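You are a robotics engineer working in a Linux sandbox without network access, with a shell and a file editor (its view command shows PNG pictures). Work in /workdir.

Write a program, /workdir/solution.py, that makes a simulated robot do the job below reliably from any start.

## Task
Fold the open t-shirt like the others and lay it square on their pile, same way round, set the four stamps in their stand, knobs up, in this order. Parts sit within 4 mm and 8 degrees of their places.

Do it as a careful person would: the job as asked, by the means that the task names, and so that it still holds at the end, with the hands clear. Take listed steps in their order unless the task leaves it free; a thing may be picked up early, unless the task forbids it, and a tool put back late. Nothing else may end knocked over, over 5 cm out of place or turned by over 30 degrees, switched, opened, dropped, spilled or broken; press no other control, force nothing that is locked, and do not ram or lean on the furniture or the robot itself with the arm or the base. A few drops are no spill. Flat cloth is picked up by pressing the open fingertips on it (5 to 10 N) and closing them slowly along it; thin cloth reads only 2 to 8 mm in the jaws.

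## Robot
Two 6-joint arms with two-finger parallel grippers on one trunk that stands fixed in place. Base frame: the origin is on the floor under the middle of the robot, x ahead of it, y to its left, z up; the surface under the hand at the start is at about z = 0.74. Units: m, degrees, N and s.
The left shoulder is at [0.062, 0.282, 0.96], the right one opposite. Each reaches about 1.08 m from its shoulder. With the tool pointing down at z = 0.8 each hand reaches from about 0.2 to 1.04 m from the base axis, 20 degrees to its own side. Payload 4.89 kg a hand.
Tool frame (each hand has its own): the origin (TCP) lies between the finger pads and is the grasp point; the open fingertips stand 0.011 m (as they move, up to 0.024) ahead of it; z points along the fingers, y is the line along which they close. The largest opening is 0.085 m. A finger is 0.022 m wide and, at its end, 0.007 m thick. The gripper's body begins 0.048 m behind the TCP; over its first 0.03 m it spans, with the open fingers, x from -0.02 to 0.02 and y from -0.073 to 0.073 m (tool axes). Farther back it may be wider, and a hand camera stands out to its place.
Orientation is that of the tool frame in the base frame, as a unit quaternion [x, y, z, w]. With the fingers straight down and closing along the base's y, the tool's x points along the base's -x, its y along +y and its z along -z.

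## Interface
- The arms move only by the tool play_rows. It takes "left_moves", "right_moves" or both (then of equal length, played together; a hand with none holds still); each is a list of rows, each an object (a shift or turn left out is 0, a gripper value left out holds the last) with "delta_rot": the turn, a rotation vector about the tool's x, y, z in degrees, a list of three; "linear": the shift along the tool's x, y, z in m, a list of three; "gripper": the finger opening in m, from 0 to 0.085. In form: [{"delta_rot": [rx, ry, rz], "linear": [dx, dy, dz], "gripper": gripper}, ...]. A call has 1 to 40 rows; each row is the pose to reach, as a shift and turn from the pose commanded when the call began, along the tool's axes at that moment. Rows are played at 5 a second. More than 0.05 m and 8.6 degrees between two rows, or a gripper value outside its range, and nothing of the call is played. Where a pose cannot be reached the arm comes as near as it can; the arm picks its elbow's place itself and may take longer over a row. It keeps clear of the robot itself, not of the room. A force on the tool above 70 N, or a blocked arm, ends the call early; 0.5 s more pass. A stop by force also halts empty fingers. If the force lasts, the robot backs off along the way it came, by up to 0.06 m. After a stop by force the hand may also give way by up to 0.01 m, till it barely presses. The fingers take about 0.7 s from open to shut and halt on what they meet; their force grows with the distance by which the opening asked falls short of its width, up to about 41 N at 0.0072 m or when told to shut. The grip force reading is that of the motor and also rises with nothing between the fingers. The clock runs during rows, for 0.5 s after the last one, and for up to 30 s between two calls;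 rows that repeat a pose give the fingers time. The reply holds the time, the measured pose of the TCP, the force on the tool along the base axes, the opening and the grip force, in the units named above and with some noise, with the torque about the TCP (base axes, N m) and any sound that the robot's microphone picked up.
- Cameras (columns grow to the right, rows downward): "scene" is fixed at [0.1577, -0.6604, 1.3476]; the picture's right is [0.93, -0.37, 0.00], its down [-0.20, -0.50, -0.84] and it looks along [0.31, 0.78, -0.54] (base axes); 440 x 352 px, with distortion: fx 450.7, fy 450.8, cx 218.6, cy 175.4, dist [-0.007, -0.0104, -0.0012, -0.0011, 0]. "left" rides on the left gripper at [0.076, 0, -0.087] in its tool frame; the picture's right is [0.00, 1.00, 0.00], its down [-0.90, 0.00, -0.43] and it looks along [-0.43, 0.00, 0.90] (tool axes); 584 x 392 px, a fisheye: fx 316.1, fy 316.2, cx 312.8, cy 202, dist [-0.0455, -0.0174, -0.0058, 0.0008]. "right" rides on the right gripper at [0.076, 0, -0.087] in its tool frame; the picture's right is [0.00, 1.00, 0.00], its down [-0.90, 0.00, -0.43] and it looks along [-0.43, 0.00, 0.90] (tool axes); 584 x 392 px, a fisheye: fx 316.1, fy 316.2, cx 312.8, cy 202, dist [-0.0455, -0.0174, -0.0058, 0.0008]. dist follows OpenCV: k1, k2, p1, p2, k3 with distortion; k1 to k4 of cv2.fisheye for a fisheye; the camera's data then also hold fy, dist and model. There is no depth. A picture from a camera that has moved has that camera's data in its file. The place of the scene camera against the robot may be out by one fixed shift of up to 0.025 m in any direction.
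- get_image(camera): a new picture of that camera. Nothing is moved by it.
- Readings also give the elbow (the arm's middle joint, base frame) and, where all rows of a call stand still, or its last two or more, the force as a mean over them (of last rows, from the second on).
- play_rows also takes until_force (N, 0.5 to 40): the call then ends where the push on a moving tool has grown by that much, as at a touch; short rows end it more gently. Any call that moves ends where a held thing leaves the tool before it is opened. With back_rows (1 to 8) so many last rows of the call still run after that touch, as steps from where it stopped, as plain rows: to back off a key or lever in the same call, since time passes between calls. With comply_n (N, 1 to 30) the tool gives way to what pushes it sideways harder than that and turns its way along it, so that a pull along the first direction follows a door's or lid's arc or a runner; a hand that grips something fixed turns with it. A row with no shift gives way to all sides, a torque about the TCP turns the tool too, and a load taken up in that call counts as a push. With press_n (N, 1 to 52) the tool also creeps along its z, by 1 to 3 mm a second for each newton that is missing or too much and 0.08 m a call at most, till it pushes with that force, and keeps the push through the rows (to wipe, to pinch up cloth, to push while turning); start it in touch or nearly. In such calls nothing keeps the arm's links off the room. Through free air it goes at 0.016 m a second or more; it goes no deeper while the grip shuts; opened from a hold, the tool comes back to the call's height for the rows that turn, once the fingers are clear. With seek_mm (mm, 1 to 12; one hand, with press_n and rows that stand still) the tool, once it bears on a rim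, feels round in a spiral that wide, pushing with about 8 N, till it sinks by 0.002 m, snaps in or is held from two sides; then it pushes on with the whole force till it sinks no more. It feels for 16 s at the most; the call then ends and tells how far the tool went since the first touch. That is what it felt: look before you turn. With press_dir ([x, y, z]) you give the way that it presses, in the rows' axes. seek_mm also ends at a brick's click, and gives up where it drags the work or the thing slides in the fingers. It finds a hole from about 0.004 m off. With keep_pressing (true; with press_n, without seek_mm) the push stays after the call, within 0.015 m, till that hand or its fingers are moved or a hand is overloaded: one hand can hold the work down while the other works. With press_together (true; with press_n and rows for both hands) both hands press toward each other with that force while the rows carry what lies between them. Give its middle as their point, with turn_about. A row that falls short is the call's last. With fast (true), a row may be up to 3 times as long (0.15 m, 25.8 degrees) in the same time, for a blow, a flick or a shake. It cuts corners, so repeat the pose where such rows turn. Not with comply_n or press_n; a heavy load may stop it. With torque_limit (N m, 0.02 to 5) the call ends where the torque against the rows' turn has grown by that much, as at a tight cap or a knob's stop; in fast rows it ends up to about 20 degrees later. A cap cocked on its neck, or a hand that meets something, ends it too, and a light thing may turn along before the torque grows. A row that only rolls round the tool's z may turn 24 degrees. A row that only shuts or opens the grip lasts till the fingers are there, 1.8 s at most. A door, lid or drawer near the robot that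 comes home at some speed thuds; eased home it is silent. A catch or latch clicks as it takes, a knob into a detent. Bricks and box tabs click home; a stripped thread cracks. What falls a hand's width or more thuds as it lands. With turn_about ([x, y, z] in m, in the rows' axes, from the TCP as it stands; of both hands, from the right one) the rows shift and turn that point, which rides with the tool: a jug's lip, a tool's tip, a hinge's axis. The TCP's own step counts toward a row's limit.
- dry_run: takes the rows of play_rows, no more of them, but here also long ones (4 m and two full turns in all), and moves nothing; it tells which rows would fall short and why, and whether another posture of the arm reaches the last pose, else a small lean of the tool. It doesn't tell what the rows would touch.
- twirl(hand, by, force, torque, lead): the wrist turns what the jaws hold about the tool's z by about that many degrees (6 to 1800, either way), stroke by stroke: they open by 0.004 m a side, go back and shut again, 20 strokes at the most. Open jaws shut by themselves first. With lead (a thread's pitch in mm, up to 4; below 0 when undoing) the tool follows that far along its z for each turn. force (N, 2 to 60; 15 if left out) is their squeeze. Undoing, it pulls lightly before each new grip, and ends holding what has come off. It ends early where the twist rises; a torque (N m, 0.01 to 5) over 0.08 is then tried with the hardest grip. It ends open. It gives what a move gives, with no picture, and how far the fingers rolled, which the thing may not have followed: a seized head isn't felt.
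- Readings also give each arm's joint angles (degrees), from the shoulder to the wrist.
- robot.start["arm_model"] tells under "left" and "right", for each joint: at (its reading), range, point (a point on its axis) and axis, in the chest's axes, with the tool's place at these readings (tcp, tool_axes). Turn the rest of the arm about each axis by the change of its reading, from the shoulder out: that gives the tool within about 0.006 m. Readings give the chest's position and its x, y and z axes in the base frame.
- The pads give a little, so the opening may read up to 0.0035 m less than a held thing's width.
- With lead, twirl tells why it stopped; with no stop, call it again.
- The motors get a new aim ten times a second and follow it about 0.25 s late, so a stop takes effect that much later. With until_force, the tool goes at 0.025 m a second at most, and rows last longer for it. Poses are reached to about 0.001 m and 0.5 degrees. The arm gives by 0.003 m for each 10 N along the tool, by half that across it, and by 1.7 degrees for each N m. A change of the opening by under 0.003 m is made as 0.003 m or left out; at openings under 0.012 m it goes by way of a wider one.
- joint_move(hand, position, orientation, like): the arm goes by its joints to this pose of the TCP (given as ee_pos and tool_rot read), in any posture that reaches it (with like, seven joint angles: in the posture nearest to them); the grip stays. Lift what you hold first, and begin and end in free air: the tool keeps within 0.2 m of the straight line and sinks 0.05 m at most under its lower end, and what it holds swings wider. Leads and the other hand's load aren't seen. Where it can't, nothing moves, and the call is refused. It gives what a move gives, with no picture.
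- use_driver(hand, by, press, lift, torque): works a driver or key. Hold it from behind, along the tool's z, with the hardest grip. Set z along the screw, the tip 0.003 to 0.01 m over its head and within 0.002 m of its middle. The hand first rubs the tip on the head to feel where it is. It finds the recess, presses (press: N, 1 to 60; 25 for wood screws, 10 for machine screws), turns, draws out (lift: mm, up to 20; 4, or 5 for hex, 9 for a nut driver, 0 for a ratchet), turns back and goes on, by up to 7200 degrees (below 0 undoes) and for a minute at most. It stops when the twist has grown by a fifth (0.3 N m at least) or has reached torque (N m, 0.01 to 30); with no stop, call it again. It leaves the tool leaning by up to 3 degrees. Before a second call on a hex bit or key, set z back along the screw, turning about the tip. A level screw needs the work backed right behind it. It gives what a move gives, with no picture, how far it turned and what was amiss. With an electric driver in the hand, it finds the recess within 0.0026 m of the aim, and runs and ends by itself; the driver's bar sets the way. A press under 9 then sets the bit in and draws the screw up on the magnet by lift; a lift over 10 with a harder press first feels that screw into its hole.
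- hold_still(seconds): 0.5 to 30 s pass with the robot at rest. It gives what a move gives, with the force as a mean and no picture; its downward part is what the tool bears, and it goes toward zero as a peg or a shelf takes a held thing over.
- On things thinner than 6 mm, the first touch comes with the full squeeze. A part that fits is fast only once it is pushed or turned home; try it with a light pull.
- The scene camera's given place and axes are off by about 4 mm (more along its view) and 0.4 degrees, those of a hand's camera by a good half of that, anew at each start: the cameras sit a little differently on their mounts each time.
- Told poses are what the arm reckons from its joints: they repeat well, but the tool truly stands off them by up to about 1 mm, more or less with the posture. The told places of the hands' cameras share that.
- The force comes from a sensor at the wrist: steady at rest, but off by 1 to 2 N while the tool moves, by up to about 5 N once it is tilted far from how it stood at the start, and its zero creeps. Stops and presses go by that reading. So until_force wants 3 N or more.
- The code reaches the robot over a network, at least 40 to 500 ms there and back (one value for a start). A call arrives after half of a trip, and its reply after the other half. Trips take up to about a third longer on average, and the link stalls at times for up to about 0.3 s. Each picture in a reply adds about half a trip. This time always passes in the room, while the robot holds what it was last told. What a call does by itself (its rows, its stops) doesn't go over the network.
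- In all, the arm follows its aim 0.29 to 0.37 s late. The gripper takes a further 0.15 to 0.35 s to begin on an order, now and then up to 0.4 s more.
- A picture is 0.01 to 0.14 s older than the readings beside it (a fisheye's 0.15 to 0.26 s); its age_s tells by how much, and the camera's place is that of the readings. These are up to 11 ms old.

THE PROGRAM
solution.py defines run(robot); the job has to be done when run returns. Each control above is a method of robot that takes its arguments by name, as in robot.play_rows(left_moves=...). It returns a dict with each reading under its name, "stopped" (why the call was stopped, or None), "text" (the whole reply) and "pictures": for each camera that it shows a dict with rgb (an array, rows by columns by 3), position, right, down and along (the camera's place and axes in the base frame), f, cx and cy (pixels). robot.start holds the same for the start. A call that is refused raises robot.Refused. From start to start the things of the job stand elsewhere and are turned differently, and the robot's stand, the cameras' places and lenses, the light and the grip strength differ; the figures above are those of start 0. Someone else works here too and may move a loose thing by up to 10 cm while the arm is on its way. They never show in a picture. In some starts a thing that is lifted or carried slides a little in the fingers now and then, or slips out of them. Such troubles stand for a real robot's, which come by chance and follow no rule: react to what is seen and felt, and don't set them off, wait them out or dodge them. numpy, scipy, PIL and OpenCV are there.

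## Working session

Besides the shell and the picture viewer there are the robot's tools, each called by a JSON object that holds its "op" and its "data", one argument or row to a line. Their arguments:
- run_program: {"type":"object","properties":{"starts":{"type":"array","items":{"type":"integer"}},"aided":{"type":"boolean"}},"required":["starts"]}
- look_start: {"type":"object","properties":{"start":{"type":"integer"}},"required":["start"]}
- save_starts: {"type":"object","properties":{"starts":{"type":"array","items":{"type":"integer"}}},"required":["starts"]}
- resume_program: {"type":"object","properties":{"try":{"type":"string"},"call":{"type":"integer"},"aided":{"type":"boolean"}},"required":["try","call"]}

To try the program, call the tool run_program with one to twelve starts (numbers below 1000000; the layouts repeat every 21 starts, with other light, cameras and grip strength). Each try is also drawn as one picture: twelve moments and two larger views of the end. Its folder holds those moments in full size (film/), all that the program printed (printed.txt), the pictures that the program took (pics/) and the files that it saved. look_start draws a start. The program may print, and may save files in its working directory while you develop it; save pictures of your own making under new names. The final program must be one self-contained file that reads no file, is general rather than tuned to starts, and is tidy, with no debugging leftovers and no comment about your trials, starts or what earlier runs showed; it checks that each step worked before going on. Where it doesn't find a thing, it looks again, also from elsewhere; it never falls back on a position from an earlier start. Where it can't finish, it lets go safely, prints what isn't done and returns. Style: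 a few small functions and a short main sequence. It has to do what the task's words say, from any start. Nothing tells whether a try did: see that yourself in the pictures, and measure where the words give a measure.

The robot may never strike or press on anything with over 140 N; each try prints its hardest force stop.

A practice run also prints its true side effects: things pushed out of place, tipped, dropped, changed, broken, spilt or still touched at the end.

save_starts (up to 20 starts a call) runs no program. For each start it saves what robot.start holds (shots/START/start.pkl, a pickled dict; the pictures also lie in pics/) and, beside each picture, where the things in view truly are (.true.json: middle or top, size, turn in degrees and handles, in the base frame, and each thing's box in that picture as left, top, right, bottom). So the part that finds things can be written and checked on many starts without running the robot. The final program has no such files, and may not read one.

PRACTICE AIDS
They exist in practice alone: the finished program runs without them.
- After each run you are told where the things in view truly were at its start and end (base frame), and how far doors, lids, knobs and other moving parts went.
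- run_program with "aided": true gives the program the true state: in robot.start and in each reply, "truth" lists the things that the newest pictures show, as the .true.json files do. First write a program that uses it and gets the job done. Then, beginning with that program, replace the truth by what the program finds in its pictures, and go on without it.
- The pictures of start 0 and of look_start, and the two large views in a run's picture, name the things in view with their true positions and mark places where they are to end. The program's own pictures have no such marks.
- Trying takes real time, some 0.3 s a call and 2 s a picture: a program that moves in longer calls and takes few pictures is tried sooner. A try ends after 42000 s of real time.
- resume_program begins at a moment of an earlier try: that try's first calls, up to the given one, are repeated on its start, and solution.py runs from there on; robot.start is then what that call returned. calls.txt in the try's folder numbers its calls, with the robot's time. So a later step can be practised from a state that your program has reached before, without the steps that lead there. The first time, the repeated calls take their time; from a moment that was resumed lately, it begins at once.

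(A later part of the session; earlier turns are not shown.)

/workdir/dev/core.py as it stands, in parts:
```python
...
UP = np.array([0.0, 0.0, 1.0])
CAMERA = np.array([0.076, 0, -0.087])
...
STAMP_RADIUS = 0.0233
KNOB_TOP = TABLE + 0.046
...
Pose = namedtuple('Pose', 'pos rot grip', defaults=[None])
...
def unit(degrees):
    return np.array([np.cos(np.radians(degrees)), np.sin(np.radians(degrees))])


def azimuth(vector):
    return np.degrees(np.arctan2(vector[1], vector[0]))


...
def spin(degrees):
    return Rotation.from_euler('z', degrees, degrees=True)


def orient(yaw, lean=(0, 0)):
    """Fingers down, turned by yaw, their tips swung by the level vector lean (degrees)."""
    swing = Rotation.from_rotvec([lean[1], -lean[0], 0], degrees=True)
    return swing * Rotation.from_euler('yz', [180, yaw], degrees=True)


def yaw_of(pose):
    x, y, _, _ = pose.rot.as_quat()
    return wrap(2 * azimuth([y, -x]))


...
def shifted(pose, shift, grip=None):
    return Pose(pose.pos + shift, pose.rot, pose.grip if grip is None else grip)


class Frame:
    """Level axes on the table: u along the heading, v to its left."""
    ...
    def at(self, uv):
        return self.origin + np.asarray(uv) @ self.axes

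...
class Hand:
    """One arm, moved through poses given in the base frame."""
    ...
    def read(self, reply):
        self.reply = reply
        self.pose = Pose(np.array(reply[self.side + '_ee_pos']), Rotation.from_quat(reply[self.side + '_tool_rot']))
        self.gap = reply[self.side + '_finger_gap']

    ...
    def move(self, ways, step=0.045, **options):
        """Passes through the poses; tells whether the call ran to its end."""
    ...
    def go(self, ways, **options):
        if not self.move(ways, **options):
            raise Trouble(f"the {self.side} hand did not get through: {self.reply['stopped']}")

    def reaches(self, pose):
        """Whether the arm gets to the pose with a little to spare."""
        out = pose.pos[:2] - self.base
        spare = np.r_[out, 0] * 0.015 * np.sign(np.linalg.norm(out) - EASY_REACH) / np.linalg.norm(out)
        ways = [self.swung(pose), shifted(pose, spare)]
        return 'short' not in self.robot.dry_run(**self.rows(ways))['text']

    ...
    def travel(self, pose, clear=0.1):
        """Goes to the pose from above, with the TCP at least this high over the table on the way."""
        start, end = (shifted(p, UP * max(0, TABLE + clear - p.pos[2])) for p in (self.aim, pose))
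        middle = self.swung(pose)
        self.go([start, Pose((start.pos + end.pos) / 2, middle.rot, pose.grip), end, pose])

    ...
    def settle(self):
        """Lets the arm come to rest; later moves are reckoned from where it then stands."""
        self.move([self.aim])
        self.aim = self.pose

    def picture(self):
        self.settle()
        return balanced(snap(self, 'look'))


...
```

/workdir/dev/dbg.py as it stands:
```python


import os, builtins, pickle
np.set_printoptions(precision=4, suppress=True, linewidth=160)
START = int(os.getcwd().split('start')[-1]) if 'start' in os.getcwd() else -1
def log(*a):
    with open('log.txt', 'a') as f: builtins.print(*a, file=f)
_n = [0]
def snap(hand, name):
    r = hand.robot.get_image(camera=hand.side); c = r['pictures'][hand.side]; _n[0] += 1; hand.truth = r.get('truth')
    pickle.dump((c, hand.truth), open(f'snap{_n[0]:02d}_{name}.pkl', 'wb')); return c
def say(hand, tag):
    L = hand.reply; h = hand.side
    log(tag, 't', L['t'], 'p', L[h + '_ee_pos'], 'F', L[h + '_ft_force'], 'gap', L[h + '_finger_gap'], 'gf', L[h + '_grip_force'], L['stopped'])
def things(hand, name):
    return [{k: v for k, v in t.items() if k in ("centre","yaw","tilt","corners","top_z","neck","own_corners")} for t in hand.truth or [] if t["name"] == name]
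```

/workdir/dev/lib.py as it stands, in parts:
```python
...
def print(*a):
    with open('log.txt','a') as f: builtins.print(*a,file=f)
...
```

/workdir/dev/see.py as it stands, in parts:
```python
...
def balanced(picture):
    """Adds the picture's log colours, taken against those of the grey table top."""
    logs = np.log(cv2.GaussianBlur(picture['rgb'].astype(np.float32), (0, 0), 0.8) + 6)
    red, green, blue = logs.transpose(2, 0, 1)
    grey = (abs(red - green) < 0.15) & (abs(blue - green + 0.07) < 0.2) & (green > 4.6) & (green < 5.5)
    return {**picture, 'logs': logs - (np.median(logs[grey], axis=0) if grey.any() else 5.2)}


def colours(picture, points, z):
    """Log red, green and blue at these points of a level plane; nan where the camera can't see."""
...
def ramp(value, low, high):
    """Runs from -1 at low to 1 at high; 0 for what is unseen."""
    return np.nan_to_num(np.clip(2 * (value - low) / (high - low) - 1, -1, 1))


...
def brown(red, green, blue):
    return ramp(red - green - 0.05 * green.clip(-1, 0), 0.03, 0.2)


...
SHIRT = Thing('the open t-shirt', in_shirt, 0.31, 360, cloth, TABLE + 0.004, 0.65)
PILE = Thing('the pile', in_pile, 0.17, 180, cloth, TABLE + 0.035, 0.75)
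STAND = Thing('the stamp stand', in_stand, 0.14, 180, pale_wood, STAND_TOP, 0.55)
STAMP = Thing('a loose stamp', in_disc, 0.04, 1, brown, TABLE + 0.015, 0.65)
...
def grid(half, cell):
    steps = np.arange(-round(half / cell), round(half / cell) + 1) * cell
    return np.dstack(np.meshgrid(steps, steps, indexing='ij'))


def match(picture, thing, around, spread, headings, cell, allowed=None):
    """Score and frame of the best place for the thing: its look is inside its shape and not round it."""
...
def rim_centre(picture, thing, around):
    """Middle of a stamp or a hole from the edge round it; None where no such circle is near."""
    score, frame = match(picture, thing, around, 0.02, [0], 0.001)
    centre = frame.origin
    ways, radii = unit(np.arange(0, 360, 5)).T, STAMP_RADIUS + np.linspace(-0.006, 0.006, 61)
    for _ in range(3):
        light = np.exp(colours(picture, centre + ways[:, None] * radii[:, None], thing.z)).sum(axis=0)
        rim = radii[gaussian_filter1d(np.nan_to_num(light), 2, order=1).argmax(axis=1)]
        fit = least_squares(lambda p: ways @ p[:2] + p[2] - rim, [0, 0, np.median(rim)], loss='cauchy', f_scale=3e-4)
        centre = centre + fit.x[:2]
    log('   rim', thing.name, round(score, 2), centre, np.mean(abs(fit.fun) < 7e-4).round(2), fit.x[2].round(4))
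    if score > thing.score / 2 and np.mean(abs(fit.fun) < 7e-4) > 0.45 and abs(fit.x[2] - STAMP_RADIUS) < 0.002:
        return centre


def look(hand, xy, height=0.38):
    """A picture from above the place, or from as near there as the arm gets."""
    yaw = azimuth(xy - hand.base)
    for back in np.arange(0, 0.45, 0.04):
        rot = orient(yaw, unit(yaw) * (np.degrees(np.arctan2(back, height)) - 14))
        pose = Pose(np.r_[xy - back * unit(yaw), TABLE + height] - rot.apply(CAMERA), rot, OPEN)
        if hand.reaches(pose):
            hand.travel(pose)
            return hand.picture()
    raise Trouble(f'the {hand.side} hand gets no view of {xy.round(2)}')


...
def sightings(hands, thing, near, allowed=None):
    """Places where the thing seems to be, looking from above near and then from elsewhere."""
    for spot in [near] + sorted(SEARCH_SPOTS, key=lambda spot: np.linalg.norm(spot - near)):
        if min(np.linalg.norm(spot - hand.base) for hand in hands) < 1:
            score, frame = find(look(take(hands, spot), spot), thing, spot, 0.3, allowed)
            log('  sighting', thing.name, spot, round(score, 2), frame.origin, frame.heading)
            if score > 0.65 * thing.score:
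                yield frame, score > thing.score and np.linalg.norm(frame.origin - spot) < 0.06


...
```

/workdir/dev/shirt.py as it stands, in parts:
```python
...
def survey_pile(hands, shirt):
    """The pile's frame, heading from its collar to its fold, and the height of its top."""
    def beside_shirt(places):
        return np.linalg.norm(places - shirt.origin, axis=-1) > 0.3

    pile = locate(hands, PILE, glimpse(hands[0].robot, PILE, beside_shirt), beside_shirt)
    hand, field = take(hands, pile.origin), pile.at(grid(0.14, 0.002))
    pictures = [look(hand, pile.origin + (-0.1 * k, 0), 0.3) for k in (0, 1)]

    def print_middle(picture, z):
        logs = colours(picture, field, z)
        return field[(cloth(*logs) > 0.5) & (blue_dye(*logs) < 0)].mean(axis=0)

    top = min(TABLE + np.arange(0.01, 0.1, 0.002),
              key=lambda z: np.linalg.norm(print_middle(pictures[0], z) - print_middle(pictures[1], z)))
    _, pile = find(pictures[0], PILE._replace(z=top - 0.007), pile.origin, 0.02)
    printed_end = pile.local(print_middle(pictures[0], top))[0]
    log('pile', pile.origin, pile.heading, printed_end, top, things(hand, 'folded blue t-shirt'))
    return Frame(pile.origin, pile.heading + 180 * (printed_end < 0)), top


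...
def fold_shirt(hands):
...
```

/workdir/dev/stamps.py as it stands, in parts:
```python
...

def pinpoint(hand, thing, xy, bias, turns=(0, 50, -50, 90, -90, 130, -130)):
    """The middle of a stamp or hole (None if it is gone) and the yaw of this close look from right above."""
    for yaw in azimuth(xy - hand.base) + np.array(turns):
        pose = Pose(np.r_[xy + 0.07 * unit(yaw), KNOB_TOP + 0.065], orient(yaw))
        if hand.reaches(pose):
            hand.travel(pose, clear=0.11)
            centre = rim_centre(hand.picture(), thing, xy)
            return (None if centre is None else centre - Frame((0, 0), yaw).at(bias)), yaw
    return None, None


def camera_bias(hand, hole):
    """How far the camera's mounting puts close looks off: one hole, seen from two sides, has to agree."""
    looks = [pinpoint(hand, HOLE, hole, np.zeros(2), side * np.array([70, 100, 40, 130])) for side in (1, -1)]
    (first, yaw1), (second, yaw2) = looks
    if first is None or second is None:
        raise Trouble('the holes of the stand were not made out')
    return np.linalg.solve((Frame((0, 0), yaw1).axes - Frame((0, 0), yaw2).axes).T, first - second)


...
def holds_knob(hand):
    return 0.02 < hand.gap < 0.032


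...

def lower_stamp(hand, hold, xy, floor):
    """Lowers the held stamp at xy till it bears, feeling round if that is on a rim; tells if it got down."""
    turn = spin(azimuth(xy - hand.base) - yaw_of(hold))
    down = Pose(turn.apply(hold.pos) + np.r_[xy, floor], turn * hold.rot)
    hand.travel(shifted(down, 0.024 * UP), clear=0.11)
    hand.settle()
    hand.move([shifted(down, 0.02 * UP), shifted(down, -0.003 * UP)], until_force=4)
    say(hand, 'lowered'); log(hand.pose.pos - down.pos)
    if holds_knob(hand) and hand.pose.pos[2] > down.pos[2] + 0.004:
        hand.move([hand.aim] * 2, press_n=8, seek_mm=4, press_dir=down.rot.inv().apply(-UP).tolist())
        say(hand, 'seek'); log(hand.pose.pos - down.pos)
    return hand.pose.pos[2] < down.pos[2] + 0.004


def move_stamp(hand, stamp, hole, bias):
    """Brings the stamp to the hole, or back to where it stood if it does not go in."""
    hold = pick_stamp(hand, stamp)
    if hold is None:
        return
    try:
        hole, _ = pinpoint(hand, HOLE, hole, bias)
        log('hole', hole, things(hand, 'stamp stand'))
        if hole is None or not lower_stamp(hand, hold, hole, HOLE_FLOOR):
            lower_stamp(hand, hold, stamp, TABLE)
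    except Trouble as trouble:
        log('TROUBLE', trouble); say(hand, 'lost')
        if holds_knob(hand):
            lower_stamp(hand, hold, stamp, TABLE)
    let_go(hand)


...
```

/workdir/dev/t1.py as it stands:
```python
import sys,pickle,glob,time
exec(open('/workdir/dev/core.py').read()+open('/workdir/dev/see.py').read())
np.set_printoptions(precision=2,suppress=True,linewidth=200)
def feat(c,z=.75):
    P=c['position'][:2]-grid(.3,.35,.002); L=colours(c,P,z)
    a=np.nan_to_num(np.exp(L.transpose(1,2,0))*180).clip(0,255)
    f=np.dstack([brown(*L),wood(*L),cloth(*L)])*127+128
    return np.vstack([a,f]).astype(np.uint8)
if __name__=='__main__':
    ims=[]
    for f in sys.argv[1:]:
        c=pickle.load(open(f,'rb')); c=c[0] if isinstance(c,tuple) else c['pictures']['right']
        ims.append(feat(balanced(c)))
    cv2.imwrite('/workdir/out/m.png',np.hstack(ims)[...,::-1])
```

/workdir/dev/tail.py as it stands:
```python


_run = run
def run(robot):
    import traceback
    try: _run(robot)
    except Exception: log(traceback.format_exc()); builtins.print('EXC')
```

```bash
cd /workdir; for s in 38 39; do echo == $s; grep -vE '^(  reach|  File|    [a-z~^]|Trace|t:|left_|right_|   fill)' runs/011_start$s/log.txt | cut -c1-125 | head -60; done; echo == 26; grep -vE '^(  File|    [a-z~^]|Trace|t:|left_|right_|   fill)' runs/011_start26/log.txt | cut -c1-125 | tail -12
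```

```text
== 38
  sighting the stamp stand [ 0.6843 -0.151 ] 0.79 [ 0.6843 -0.1525] 90.0
   rim a hole 0.64 [ 0.6856 -0.1795] 0.74 0.0232
   rim a hole 0.25 [ 0.6819 -0.1781] 1.0 0.0239
bias [-0.0014 -0.0016]
  sighting the stamp stand [ 0.6843 -0.1525] 0.81 [ 0.6843 -0.1525] 90.0
  sighting a loose stamp [ 0.6843 -0.1525] 0.82 [ 0.8723 -0.1085] -4.0
   rim a loose stamp 0.92 [ 0.8735 -0.1066] 0.56 0.0233
stamp [ 0.8715 -0.1059] [{'centre': [0.871, -0.106, 0.763], 'yaw': 81.0, 'tilt': 0}]
knob t 51.5 p [0.8714, -0.1062, 0.7861] F [0.2, -0.1, 0.7] gap 0.0256 gf 23.4 None
   rim a hole 0.29 [ 0.6836 -0.2364] 1.0 0.0239
hole [ 0.6846 -0.2345] [{'centre': [0.685, -0.15, 0.749], 'yaw': 90.0, 'tilt': 0}]
lowered t 61.4 p [0.6846, -0.234, 0.792] F [-0.1, 0.1, 0.9] gap 0.0256 gf 24.0 stopped in row 2 (right hand): the force on th
[ 0.0002  0.0006 -0.0001]
  sighting the stamp stand [ 0.6843 -0.1525] 0.76 [ 0.6843 -0.1525] 89.5
  sighting a loose stamp [ 0.6843 -0.1525] 0.74 [ 0.9443 -0.075 ] -4.0
  sighting a loose stamp [ 0.75 -0.2 ] 0.81 [ 0.9245 -0.1895] -4.0
   rim a loose stamp 0.85 [ 0.9258 -0.1877] 0.6 0.0233
stamp [ 0.9239 -0.1867] [{'centre': [0.923, -0.187, 0.763], 'yaw': -144.0, 'tilt': 0}]
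knob t 100.6 p [0.924, -0.1866, 0.7855] F [0.2, 0.0, 0.7] gap 0.0256 gf 23.5 None
   rim a hole 0.29 [ 0.6837 -0.1806] 1.0 0.0239
hole [ 0.6845 -0.1786] [{'centre': [0.685, -0.15, 0.749], 'yaw': 90.0, 'tilt': 0}]
lowered t 110.5 p [0.6854, -0.1789, 0.7917] F [0.3, -0.1, 0.5] gap 0.0256 gf 24.0 stopped in row 2 (right hand): the force on
[ 0.0008 -0.0004  0.0002]
  sighting the stamp stand [ 0.6843 -0.1525] 0.74 [ 0.6858 -0.1525] 90.0
  sighting a loose stamp [ 0.6858 -0.1525] 0.74 [ 0.9448 -0.075 ] -4.0
  sighting a loose stamp [ 0.75 -0.2 ] 0.61 [ 0.518  -0.0295] -4.0
   rim a loose stamp 0.26 [ 0.5317 -0.0116] 0.22 0.0223
  sighting a loose stamp [ 0.45 -0.2 ] 0.65 [ 0.47 -0.18] -4.0
   rim a loose stamp 0.56 [ 0.4681 -0.1805] 0.58 0.0238
stamp [ 0.4685 -0.1784] []
missed t 155.0 p [0.4696, -0.178, 0.7916] F [0.1, -0.2, 12.7] gap 0.0 gf 18.5 None
  sighting the stamp stand [ 0.6858 -0.1525] 0.76 [ 0.6843 -0.1525] 90.0
  sighting a loose stamp [ 0.6843 -0.1525] 0.75 [ 0.9443 -0.075 ] -4.0
  sighting a loose stamp [ 0.75 -0.2 ] 0.62 [ 0.5275 -0.0455] -4.0
   rim a loose stamp 0.29 [ 0.5367 -0.0313] 0.19 0.0217
  sighting a loose stamp [ 0.45 -0.2 ] 0.7 [ 0.4795 -0.196 ] -4.0
   rim a loose stamp 0.54 [ 0.4778 -0.1957] 0.58 0.0238
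stamp [ 0.4783 -0.1936] []
missed t 200.6 p [0.4794, -0.1929, 0.7915] F [0.6, -1.8, 3.3] gap 0.0 gf 19.4 stopped in row 1 (right hand): the held thing l
  sighting the stamp stand [ 0.6843 -0.1525] 0.74 [ 0.6843 -0.1525] 90.0
  sighting a loose stamp [ 0.6843 -0.1525] 0.75 [ 0.9443 -0.075 ] -4.0
  sighting a loose stamp [ 0.75 -0.2 ] 0.62 [ 0.538  -0.0625] -4.0
   rim a loose stamp 0.42 [ 0.545  -0.0655] 0.4 0.0228
  sighting a loose stamp [ 0.45 -0.2 ] 0.67 [ 0.49   -0.2135] -4.0
   rim a loose stamp 0.57 [ 0.487  -0.2121] 0.58 0.0238
stamp [ 0.4876 -0.2101] []
missed t 246.2 p [0.4884, -0.2094, 0.7914] F [-1.4, 0.7, 14.4] gap 0.0 gf 14.0 None
  sighting the stamp stand [ 0.6843 -0.1525] 0.74 [ 0.6843 -0.1525] 90.0
  sighting a loose stamp [ 0.6843 -0.1525] 0.75 [ 0.9443 -0.075 ] -4.0
  sighting a loose stamp [ 0.75 -0.2 ] 0.6 [ 0.55  -0.084] -4.0
   rim a loose stamp 0.43 [ 0.5567 -0.0873] 0.38 0.0227
  sighting a loose stamp [ 0.45 -0.2 ] 0.56 [ 0.5645 -0.14  ] -4.0
   rim a loose stamp 0.66 [ 0.5604 -0.1391] 0.9 0.0214
stamp [ 0.5609 -0.137 ] []
missed t 293.1 p [0.561, -0.1367, 0.7857] F [0.3, -0.1, 0.7] gap 0.0 gf 18.7 None
  sighting the stamp stand [ 0.6843 -0.1525] 0.74 [ 0.6843 -0.1525] 90.0
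  sighting a loose stamp [ 0.6843 -0.1525] 0.75 [ 0.9443 -0.075 ] -4.0
  sighting a loose stamp [ 0.75 -0.2 ] 0.61 [ 0.55  -0.084] -4.0
   rim a loose stamp 0.45 [ 0.5571 -0.0875] 0.39 0.0228
  sighting a loose stamp [ 0.45 -0.2 ] 0.57 [ 0.5645 -0.14  ] -4.0
== 39
  sighting the stamp stand [0.5873 0.2262] 0.74 [0.8673 0.1517] 90.0
  confirm 0.86 [0.8658 0.1532] 90.0
   rim a hole 0.33 [0.8644 0.1229] 0.93 0.0237
   rim a hole 0.42 [0.8683 0.1231] 0.86 0.0235
bias [-0.0008  0.002 ]
  sighting the stamp stand [0.8658 0.1532] 0.86 [0.8658 0.1532] 90.0
  sighting a loose stamp [0.8658 0.1532] 0.72 [0.7713 0.1507] -4.0
   rim a loose stamp 0.81 [0.772  0.1497] 0.72 0.0234
stamp [0.772  0.1476] [{'centre': [0.771, 0.147, 0.763], 'yaw': -76.0, 'tilt': 0}]
knob t 38.2 p [0.7717, 0.1478, 0.7864] F [0.0, 0.0, 0.7] gap 0.0257 gf 28.8 None
   rim a hole 0.31 [0.8644 0.0665] 0.93 0.0238
hole [0.8666 0.0665] [{'centre': [0.865, 0.15, 0.749], 'yaw': -90.0, 'tilt': 0}]
lowered t 48.9 p [0.8665, 0.0675, 0.803] F [0.1, -0.2, -0.1] gap 0.0257 gf 29.1 stopped in row 2 (left hand): the force on th
[0.0003 0.0009 0.0106]
seek t 66.8 p [0.8704, 0.0699, 0.7893] F [-4.4, 4.0, 7.7] gap 0.0257 gf 28.8 None
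[ 0.0042  0.0033 -0.0031]
  sighting the stamp stand [0.8658 0.1532] 0.84 [0.8698 0.1572] 89.5
  sighting a loose stamp [0.8698 0.1572] 0.72 [0.7218 0.0507] -4.0
   rim a loose stamp 0.88 [0.7232 0.0504] 0.76 0.0234
stamp [0.7229 0.0483] [{'centre': [0.722, 0.048, 0.763], 'yaw': -4.0, 'tilt': 0}]
knob t 87.9 p [0.7233, 0.0482, 0.786] F [-0.2, -0.2, 0.7] gap 0.0251 gf 28.3 None
   rim a hole 0.33 [0.8679 0.1274] 0.9 0.0237
hole [0.87   0.1275] [{'centre': [0.869, 0.155, 0.749], 'yaw': -90.0, 'tilt': 0}]
lowered t 98.6 p [0.8701, 0.1275, 0.8011] F [0.0, -0.2, -0.3] gap 0.0251 gf 28.8 stopped in row 2 (left hand): the force on t
[-0.0003  0.0001  0.0091]
seek t 116.4 p [0.8695, 0.1257, 0.7909] F [3.5, -1.9, 7.1] gap 0.0251 gf 28.7 None
[-0.0009 -0.0017 -0.0011]
  sighting the stamp stand [0.8698 0.1572] 0.79 [0.8738 0.1572] 84.0
  sighting a loose stamp [0.8738 0.1572] 0.66 [1.0323 0.0307] -4.0
  sighting a loose stamp [0.75 0.2 ] 0.83 [0.6565 0.236 ] -4.0
   rim a loose stamp 0.82 [0.6575 0.235 ] 0.74 0.0234
stamp [0.6577 0.2329] [{'centre': [0.657, 0.232, 0.763], 'yaw': -23.0, 'tilt': 0}]
knob t 140.2 p [0.6577, 0.2321, 0.7856] F [-0.1, -0.1, 0.6] gap 0.0257 gf 29.0 None
   rim a hole 0.33 [0.8749 0.1837] 0.88 0.0237
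hole [0.8767 0.1825] [{'centre': [0.872, 0.154, 0.749], 'yaw': -96.0, 'tilt': 0}]
lowered t 148.7 p [0.8765, 0.1829, 0.8014] F [-0.3, -0.3, -0.6] gap 0.0257 gf 28.9 stopped in row 2 (left hand): the force on
[-0.0004  0.0005  0.0098]
seek t 166.6 p [0.8746, 0.1824, 0.7908] F [-0.9, -2.0, 8.6] gap 0.0257 gf 28.8 None
[-0.0023 -0.     -0.0008]
  sighting the stamp stand [0.8738 0.1572] 0.75 [0.8698 0.1572] 78.5
  sighting a loose stamp [0.8698 0.1572] 0.54 [1.0323 0.0867] -4.0
  sighting a loose stamp [0.75 0.2 ] 0.7 [0.602 0.096] -4.0
   rim a loose stamp 0.79 [0.6011 0.0955] 0.71 0.0233
stamp [0.6008 0.0934] [{'centre': [0.6, 0.093, 0.763], 'yaw': -89.0, 'tilt': 0}]
knob t 190.0 p [0.6009, 0.0931, 0.7859] F [-0.1, 0.0, 0.6] gap 0.0257 gf 28.9 None
   rim a hole 0.34 [0.8857 0.2381] 0.88 0.0236
hole [0.8876 0.237 ] [{'centre': [0.869, 0.154, 0.749], 'yaw': -102.0, 'tilt': 0}]
lowered t 199.1 p [0.8876, 0.2377, 0.802] F [0.0, 0.0, -0.1] gap 0.0257 gf 29.0 stopped in row 2 (left hand): the force on th
[-0.0002  0.0008  0.0101]
seek t 216.9 p [0.8901, 0.2422, 0.7914] F [-6.6, 1.8, 8.8] gap 0.0257 gf 29.0 None
[ 0.0023  0.0053 -0.0005]
  sighting the stamp stand [0.8698 0.1572] 0.73 [0.8683 0.1622] 76.5
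END [{'centre': [0.849, 0.077, 0.769], 'yaw': -85.0, 'tilt': 0}, {'centre': [0.873, 0.188, 0.769], 'yaw': -21.0, 'tilt': 0}, 
== 26
  sighting a loose stamp [ 0.75 -0.2 ] 0.37 [ 0.5555 -0.067 ] -4.0
  sighting a loose stamp [ 0.45 -0.2 ] 0.44 [ 0.414 -0.257] -4.0
   rim a loose stamp 0.38 [ 0.4161 -0.2555] 0.31 0.0243
  sighting a loose stamp [ 0.75 -0.6 ] 0.36 [ 0.7805 -0.4095] -4.0
  sighting a loose stamp [0.75 0.2 ] 0.19 [ 0.986  -0.0255] -4.0
  sighting a loose stamp [ 0.45 -0.6 ] 0.35 [ 0.407 -0.408] -4.0
  sighting a loose stamp [0.45 0.2 ] 0.47 [ 0.547  -0.0585] -4.0
   rim a loose stamp 0.29 [ 0.5578 -0.0655] 0.32 0.0221
         ~~~~^^^^^^^
                     ~~~~~~~~~~^^^^^^^^^^^^^^^^^^^^^^^^^^^
<run_path>.Trouble: a stamp was not found
```

```bash
cd /workdir
python3 - <<'EOF'
s=open('dev/stamps.py').read()
a=s.index("def pinpoint"); b=s.index("def camera_bias")
s=s[:a]+'''def pinpoint(hand, thing, xy, bias, turns=(0, 50, -50, 90, -90, 120, -120, 150, -150)):
    """The middle of a stamp or hole (None if it is not there) and the yaw of this close look from right above."""
    ahead = azimuth(xy - hand.base)
    for turn in turns:
        rot = orient(ahead + turn, unit(ahead) * max(0, abs(turn) - 90) * 0.45)
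        pose = Pose(np.r_[xy - rot.apply(CAMERA - (0.006, 0, 0))[:2], KNOB_TOP + 0.065], rot)
        if hand.reaches(pose):
            hand.travel(pose, clear=0.11)
            centre = rim_centre(hand.picture(), thing, xy)
            return (None if centre is None else centre - Frame((0, 0), ahead + turn).at(bias)), ahead + turn
    return None, None


'''+s[b:]
s=s.replace("side * np.array([70, 100, 40, 130])","side * np.array([70, 90, 40, 120])")
a=s.index("def lower_stamp"); b=s.index("def move_stamp")
s=s[:a]+'''def lower_stamp(hand, hold, xy, floor):
    """Lowers the held stamp at xy till it bears; on a rim it lifts and tries close by. Tells if it got down."""
    turn = spin(azimuth(xy - hand.base) - yaw_of(hold))
    down = Pose(turn.apply(hold.pos) + np.r_[xy, floor], turn * hold.rot)
    hand.travel(shifted(down, 0.022 * UP), clear=0.11)
    hand.settle()
    for nudge in NUDGES:
        hand.go([shifted(down, np.r_[nudge, 0.016])])
        hand.move([shifted(down, np.r_[nudge, -0.003])], until_force=8)
        depth = hand.pose.pos[2] - down.pos[2]
        log('lowered', nudge, hand.pose.pos - down.pos, hand.gap)
        if depth < 0.004 or not holds_knob(hand):
            break
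        hand.go([shifted(hand.aim, 0.005 * UP)])
        hand.settle()
    return depth < 0.004


'''+s[b:]
s=s.replace("def pinpoint","""NUDGES = [radius * unit(angle) for radius, step in ((0, 360), (0.0015, 60), (0.003, 30)) for angle in range(0, 360, step)]


def pinpoint""",1)
open('dev/stamps.py','w').write(s)
s=open('dev/see.py').read()
s=s.replace("    return ramp(red - green - 0.05 * green.clip(-1, 0), 0.03, 0.2)","    return np.minimum(ramp(red - green - 0.05 * green.clip(-1, 0), 0.03, 0.2), ramp(red, -2.1, -1.7))")
s=s.replace("score > thing.score / 2 and","score > thing.score and")
open('dev/see.py','w').write(s)
EOF
cat > dev/t5.py <<'EOF'
exec(open('/workdir/dev/t1.py').read().split('def feat')[0])
def log(*a): pass
tr=[];fl=[]
for f in sorted(glob.glob('runs/011*/snap*')):
    c,T=pickle.load(open(f,'rb'))
    if c['position'][2]>1.0: continue
    c=balanced(c); p=c['position'][:2]
    sc,fr=match(c,STAMP,p,.025,[0],.001); L=colours(c,fr.origin+grid(.012,.002),.76)
    st=[t for t in T if t['name']=='round stamp' and np.linalg.norm(np.array(t['centre'][:2])-fr.origin)<.008]
    (tr if st else fl).append((round(float(sc),2),round(float(np.nanpercentile(L[0],20)),1)))
print(sorted(tr)); print(sorted(fl)[-25:])
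EOF
python3 dev/t5.py
cat > dev/v2.py <<'EOF'

H = []
SH = [('s', 1), ('h', 1), ('s', -1), ('h', -1)]
HS = [('h', 1), ('s', 1), ('h', -1), ('s', -1)]
V = dict(order=SH, du=.015, back=.02, H=.1, cd=.017, cf=45, cl=15, cu=.02, cv=.025, cH=.05,
         hin=.012, hl=10, hop=.04, short=.085, hl1=50, hH=.14, tilt=30, gop=.045, adv=.015, end=.105, ret=0, ez=.022)
V.update({3: {}, 9: dict(order=[('s', 1), ('s', -1), ('h', 1), ('h', -1)], ret=.012),
          14: dict(order=HS, cu=.05, cv=.03), 17: dict(du=.035, back=.008),
          19: dict(cf=0, cl=0, hop=.06, ret=.02), 1: dict(cf=70, cl=20, ret=.012, gop=.06, tilt=20),
          4: {}, 0: {}, 8: dict(order=HS, cu=.035, cv=.03, ret=.012), 18: {},
          2: dict(du=.05, back=.012, H=.12, hop=.03), 5: dict(cv=.01, cu=.01, hop=.05, tilt=40)}[START])
def run(robot):
    hands = [Hand(robot, 'left'), Hand(robot, 'right')]
    fold_shirt(hands)
EOF
dev/mk.sh core.py see.py shirt.py stamps.py dbg.py v2.py tail.py; python3 -m pyflakes solution.py 2>&1 | head
cat > dev/t6.py <<'EOF'
# offline smoke test of the shirt code against a stub robot that replays one picture
import pickle,os,sys,json
os.makedirs('/tmp/x_start3',exist_ok=True); os.chdir('/tmp/x_start3'); open('log.txt','w')
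exec(open('/workdir/solution.py').read())
class Stub:
    def __init__(s):
        s.start=pickle.load(open('/workdir/shots/3/start.pkl','rb')); s.r=dict(s.start); s.r['stopped']=None; s.r['t']=0
    def play_rows(s,**k):
        for h in ('left','right'):
            if h+'_moves' in k:
                row=k[h+'_moves'][-1]; R=Rotation.from_quat(s.r[h+'_tool_rot'])
                s.r[h+'_ee_pos']=list(np.array(s.r[h+'_ee_pos'])+R.apply(row['linear'])); s.r[h+'_tool_rot']=list((R*Rotation.from_rotvec(row['delta_rot'],degrees=True)).as_quat()); s.r[h+'_finger_gap']=.004
        return dict(s.r)
    def dry_run(s,**k): return {'text':'ok'}
    def get_image(s,camera):
        if s.r[camera+'_ee_pos'][1]>.52: c=pickle.load(open('/workdir/runs/007_start17/snap01_pile.pkl','rb'))[0]
        else: c=s.start['pictures']['left']
        return {'pictures':{camera:c}}
run(Stub()); print(open('log.txt').read()[-2500:])
EOF
python3 dev/t6.py | cut -c1-160
```

```text
[(0.5, -1.3), (0.55, -1.9), (0.6, -0.9), (0.61, -0.9), (0.65, -0.4), (0.68, -1.6), (0.69, -0.9), (0.7, -0.5), (0.72, -0.5), (0.74, -1.7), (0.74, -1.4), (0.76, -1.2), (0.76, -0.7), (0.79, -1.3), (0.79, -1.0), (0.79, -0.9), (0.8, -1.2), (0.8, -0.8), (0.81, -0.8), (0.82, -1.1), (0.82, -0.8), (0.83, -1.0), (0.84, -1.0), (0.85, -1.3), (0.86, -0.9), (0.88, -0.9), (0.91, -1.3), (0.92, -1.4)]
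[(0.23, -1.7), (0.26, -2.0), (0.26, -1.6), (0.26, -0.7), (0.27, -2.0), (0.27, -1.9), (0.27, -1.0), (0.28, -1.9), (0.28, -1.9), (0.29, -0.7), (0.29, -0.2), (0.31, -1.0), (0.33, -1.9), (0.34, -1.4), (0.35, -2.2), (0.38, -0.1), (0.4, -1.9), (0.44, -1.6), (0.45, -1.7), (0.47, -1.6), (0.52, -1.8), (0.54, -1.8), (0.54, -1.8), (0.54, -1.8), (0.56, -1.8)]
python3.13: No module named pyflakes
EXC
  sighting the open t-shirt [0.752  0.2504] 0.81 [0.752  0.2504] 183.0
  sighting the pile [ 0.9178 -0.1122] 0.14 [ 0.7978 -0.1707] 90.0
  sighting the pile [ 0.75 -0.2 ] 0.14 [ 0.798 -0.171] 90.0
  sighting the pile [0.75 0.2 ] 0.14 [ 0.798 -0.106] 90.0
  sighting the pile [ 0.45 -0.2 ] 0.13 [ 0.42 -0.27] 138.0
  sighting the pile [ 0.75 -0.6 ] 0.13 [ 0.452 -0.297] 140.5
  sighting the pile [0.45 0.2 ] 0.14 [0.274  0.2955] 92.5
  sighting the pile [ 0.45 -0.6 ] 0.13 [ 0.452 -0.297] 140.5
  sighting the pile [0.75 0.6 ] 0.69 [0.7765 0.652 ] 168.0
  confirm 0.69 [0.7765 0.652 ] 168.0
  sighting the pile [0.45 0.6 ] 0.54 [0.756 0.65 ] 172.0
  confirm 0.69 [0.7775 0.6515] 168.0
Traceback (most recent call last):
  File "<string>", line 688, in run
  File "<string>", line 682, in run
  File "<string>", line 517, in fold_shirt
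  File "<string>", line 450, in survey_pile
  File "<string>", line 354, in locate
Trouble: the pile was not found
```

```bash
cd /workdir; python3 - <<'EOF'
s=open('dev/see.py').read()
s=s.replace("    return np.minimum(ramp(red - green - 0.05 * green.clip(-1, 0), 0.03, 0.2), ramp(red, -2.1, -1.7))","    return ramp(red - green - 0.05 * green.clip(-1, 0), 0.03, 0.2)")
s=s.replace("back, height)) - 14))","back, height)) - 10))")
open('dev/see.py','w').write(s)
s=open('dev/shirt.py').read()
s=s.replace("look(hand, pile.origin + (-0.1 * k, 0), 0.3) for k in (0, 1)","look(hand, pile.origin + 0.12 * k * unit(azimuth(pile.origin - hand.base) + 90)) for k in (0, 1)")
open('dev/shirt.py','w').write(s)
s=open('dev/t5.py').read()
s=s.replace("L=colours(c,fr.origin+grid(.012,.002),.76)","L=colours(c,fr.origin+unit(np.arange(0,360,10)).T[:,None]*np.array([.005,.02])[:,None],.76)[0]").replace("round(float(np.nanpercentile(L[0],20)),1)","round(float(np.nanmedian(L[:,0])-np.nanmedian(L[:,1])),1)")
open('dev/t5.py','w').write(s)
EOF
python3 dev/t5.py; sed -i 's/TABLE + 0.035, 0.75)/TABLE + 0.035, 0.65)/' dev/see.py; dev/mk.sh core.py see.py shirt.py stamps.py dbg.py v2.py tail.py; python3 dev/t6.py | cut -c1-160 | tail -22
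```

```text
[(0.6, 0.3), (0.61, 0.3), (0.65, 0.3), (0.65, 0.5), (0.7, -0.1), (0.7, 0.4), (0.71, 0.6), (0.74, 0.3), (0.76, -0.1), (0.76, 0.2), (0.79, 0.0), (0.8, 0.3), (0.81, 0.0), (0.81, 0.1), (0.81, 0.2), (0.81, 0.3), (0.82, -0.2), (0.82, 0.3), (0.83, 0.2), (0.85, 0.2), (0.86, 0.1), (0.86, 0.1), (0.87, 0.4), (0.87, 0.4), (0.88, 0.1), (0.89, 0.2), (0.92, 0.1), (0.93, -0.0), (0.95, 0.2)]
[(0.28, -1.8), (0.29, 0.2), (0.29, 0.3), (0.29, 0.7), (0.3, 1.1), (0.31, 1.3), (0.35, 0.9), (0.38, -0.0), (0.39, 0.8), (0.42, -1.7), (0.43, -1.6), (0.43, -1.6), (0.43, -1.5), (0.44, -1.7), (0.44, -1.5), (0.44, -1.5), (0.45, -1.6), (0.54, 0.5), (0.56, 0.6), (0.57, 0.4), (0.65, -1.0), (0.66, -1.0), (0.66, -0.9), (0.67, -1.1), (0.67, -1.0)]
over t 0 p [np.float64(0.9512686715647043), np.float64(0.26959176215133596), np.float64(0.7957634559672906)] F [0.0, 0.0, 0.0] gap 0.004 gf 0.1 None
extent -0.214 0.228 -0.001 [(-0.19, -0.162, 0.146), (-0.09, -0.162, 0.128), (-0.0, -0.162, 0.112), (0.09, -0.244, 0.242), (0.19, -0.144, 0.14)] []
  reach [0.9533 0.269 ] 363 [9.9863 0.5234] 0
pinch t 0 p [np.float64(0.949159035927638), np.float64(0.27174776304452986), np.float64(0.7695607082736169)] F [0.0, 0.0, 0.0] gap 0.004 gf 0.1 None
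  reach [0.6091 0.2439] 3 [49.9315  2.6168] 0
over t 0 p [np.float64(0.5915487646396885), np.float64(0.2429924794175434), np.float64(0.8132106038970992)] F [0.0, 0.0, 0.0] gap 0.004 gf 0.1 None
extent -0.206 0.228 -0.002 [(-0.18, -0.16, 0.142), (-0.09, -0.16, 0.126), (0.0, -0.16, 0.11), (0.1, -0.238, 0.236), (0.19, -0.148, 0.142)] []
fold grip t 0 p [np.float64(0.9573975791431761), np.float64(0.26316717568500236), np.float64(0.7649109565307769)] F [0.0, 0.0, 0.0] gap 0.004 gf 0.1 None
  reach [0.8977 0.26  ] 273 [0. 0.] 0
  reach [0.8378 0.2569] 273 [0. 0.] 0
up t 0 p [np.float64(0.8377774680764076), np.float64(0.2568981513064024), np.float64(1.237)] F [0.0, 0.0, 0.0] gap 0.004 gf 0.1 None
  reach [0.6575 0.6822] 436 [0. 0.] 0
hang t 0 p [np.float64(0.6575100769527408), np.float64(0.6821594559059556), np.float64(1.237)] F [0.0, 0.0, 0.0] gap 0.004 gf 0.1 None
  reach [0.6575 0.6822] 436 [0. 0.] 0
  reach [0.7109 0.6689] 436 [0. 0.] 0
  reach [0.7885 0.6495] 436 [0. 0.] 0
  reach [0.8467 0.635 ] 436 [0. 0.] 0
  reach [0.8904 0.6241] 436 [0. 0.] 0
  reach [0.8904 0.6241] 436 [0. 0.] 0
laid t 0 p [np.float64(0.8903810512589798), np.float64(0.624098200962035), np.float64(0.7950000000000003)] F [0.0, 0.0, 0.0] gap 0.004 gf 0.1 None
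END [] []
```

```bash
cd /workdir; python3 - <<'EOF'
s=open('dev/see.py').read()
s=s.replace("""    if score > thing.score and np.mean(abs(fit.fun) < 7e-4) > 0.45 and abs(fit.x[2] - STAMP_RADIUS) < 0.002:
""","""    middle, edge = np.median(colours(picture, centre + ways * np.array([[[0.005]], [[0.02]]]), thing.z)[0], axis=1)
    is_round = np.mean(abs(fit.fun) < 7e-4) > 0.45 and abs(fit.x[2] - STAMP_RADIUS) < 0.0018
    if is_round and score > 0.75 * thing.score and middle > edge - 0.6:
""")
open('dev/see.py','w').write(s)
EOF
dev/mk.sh core.py see.py shirt.py stamps.py dbg.py v2.py tail.py
```

```text
(no output)
```

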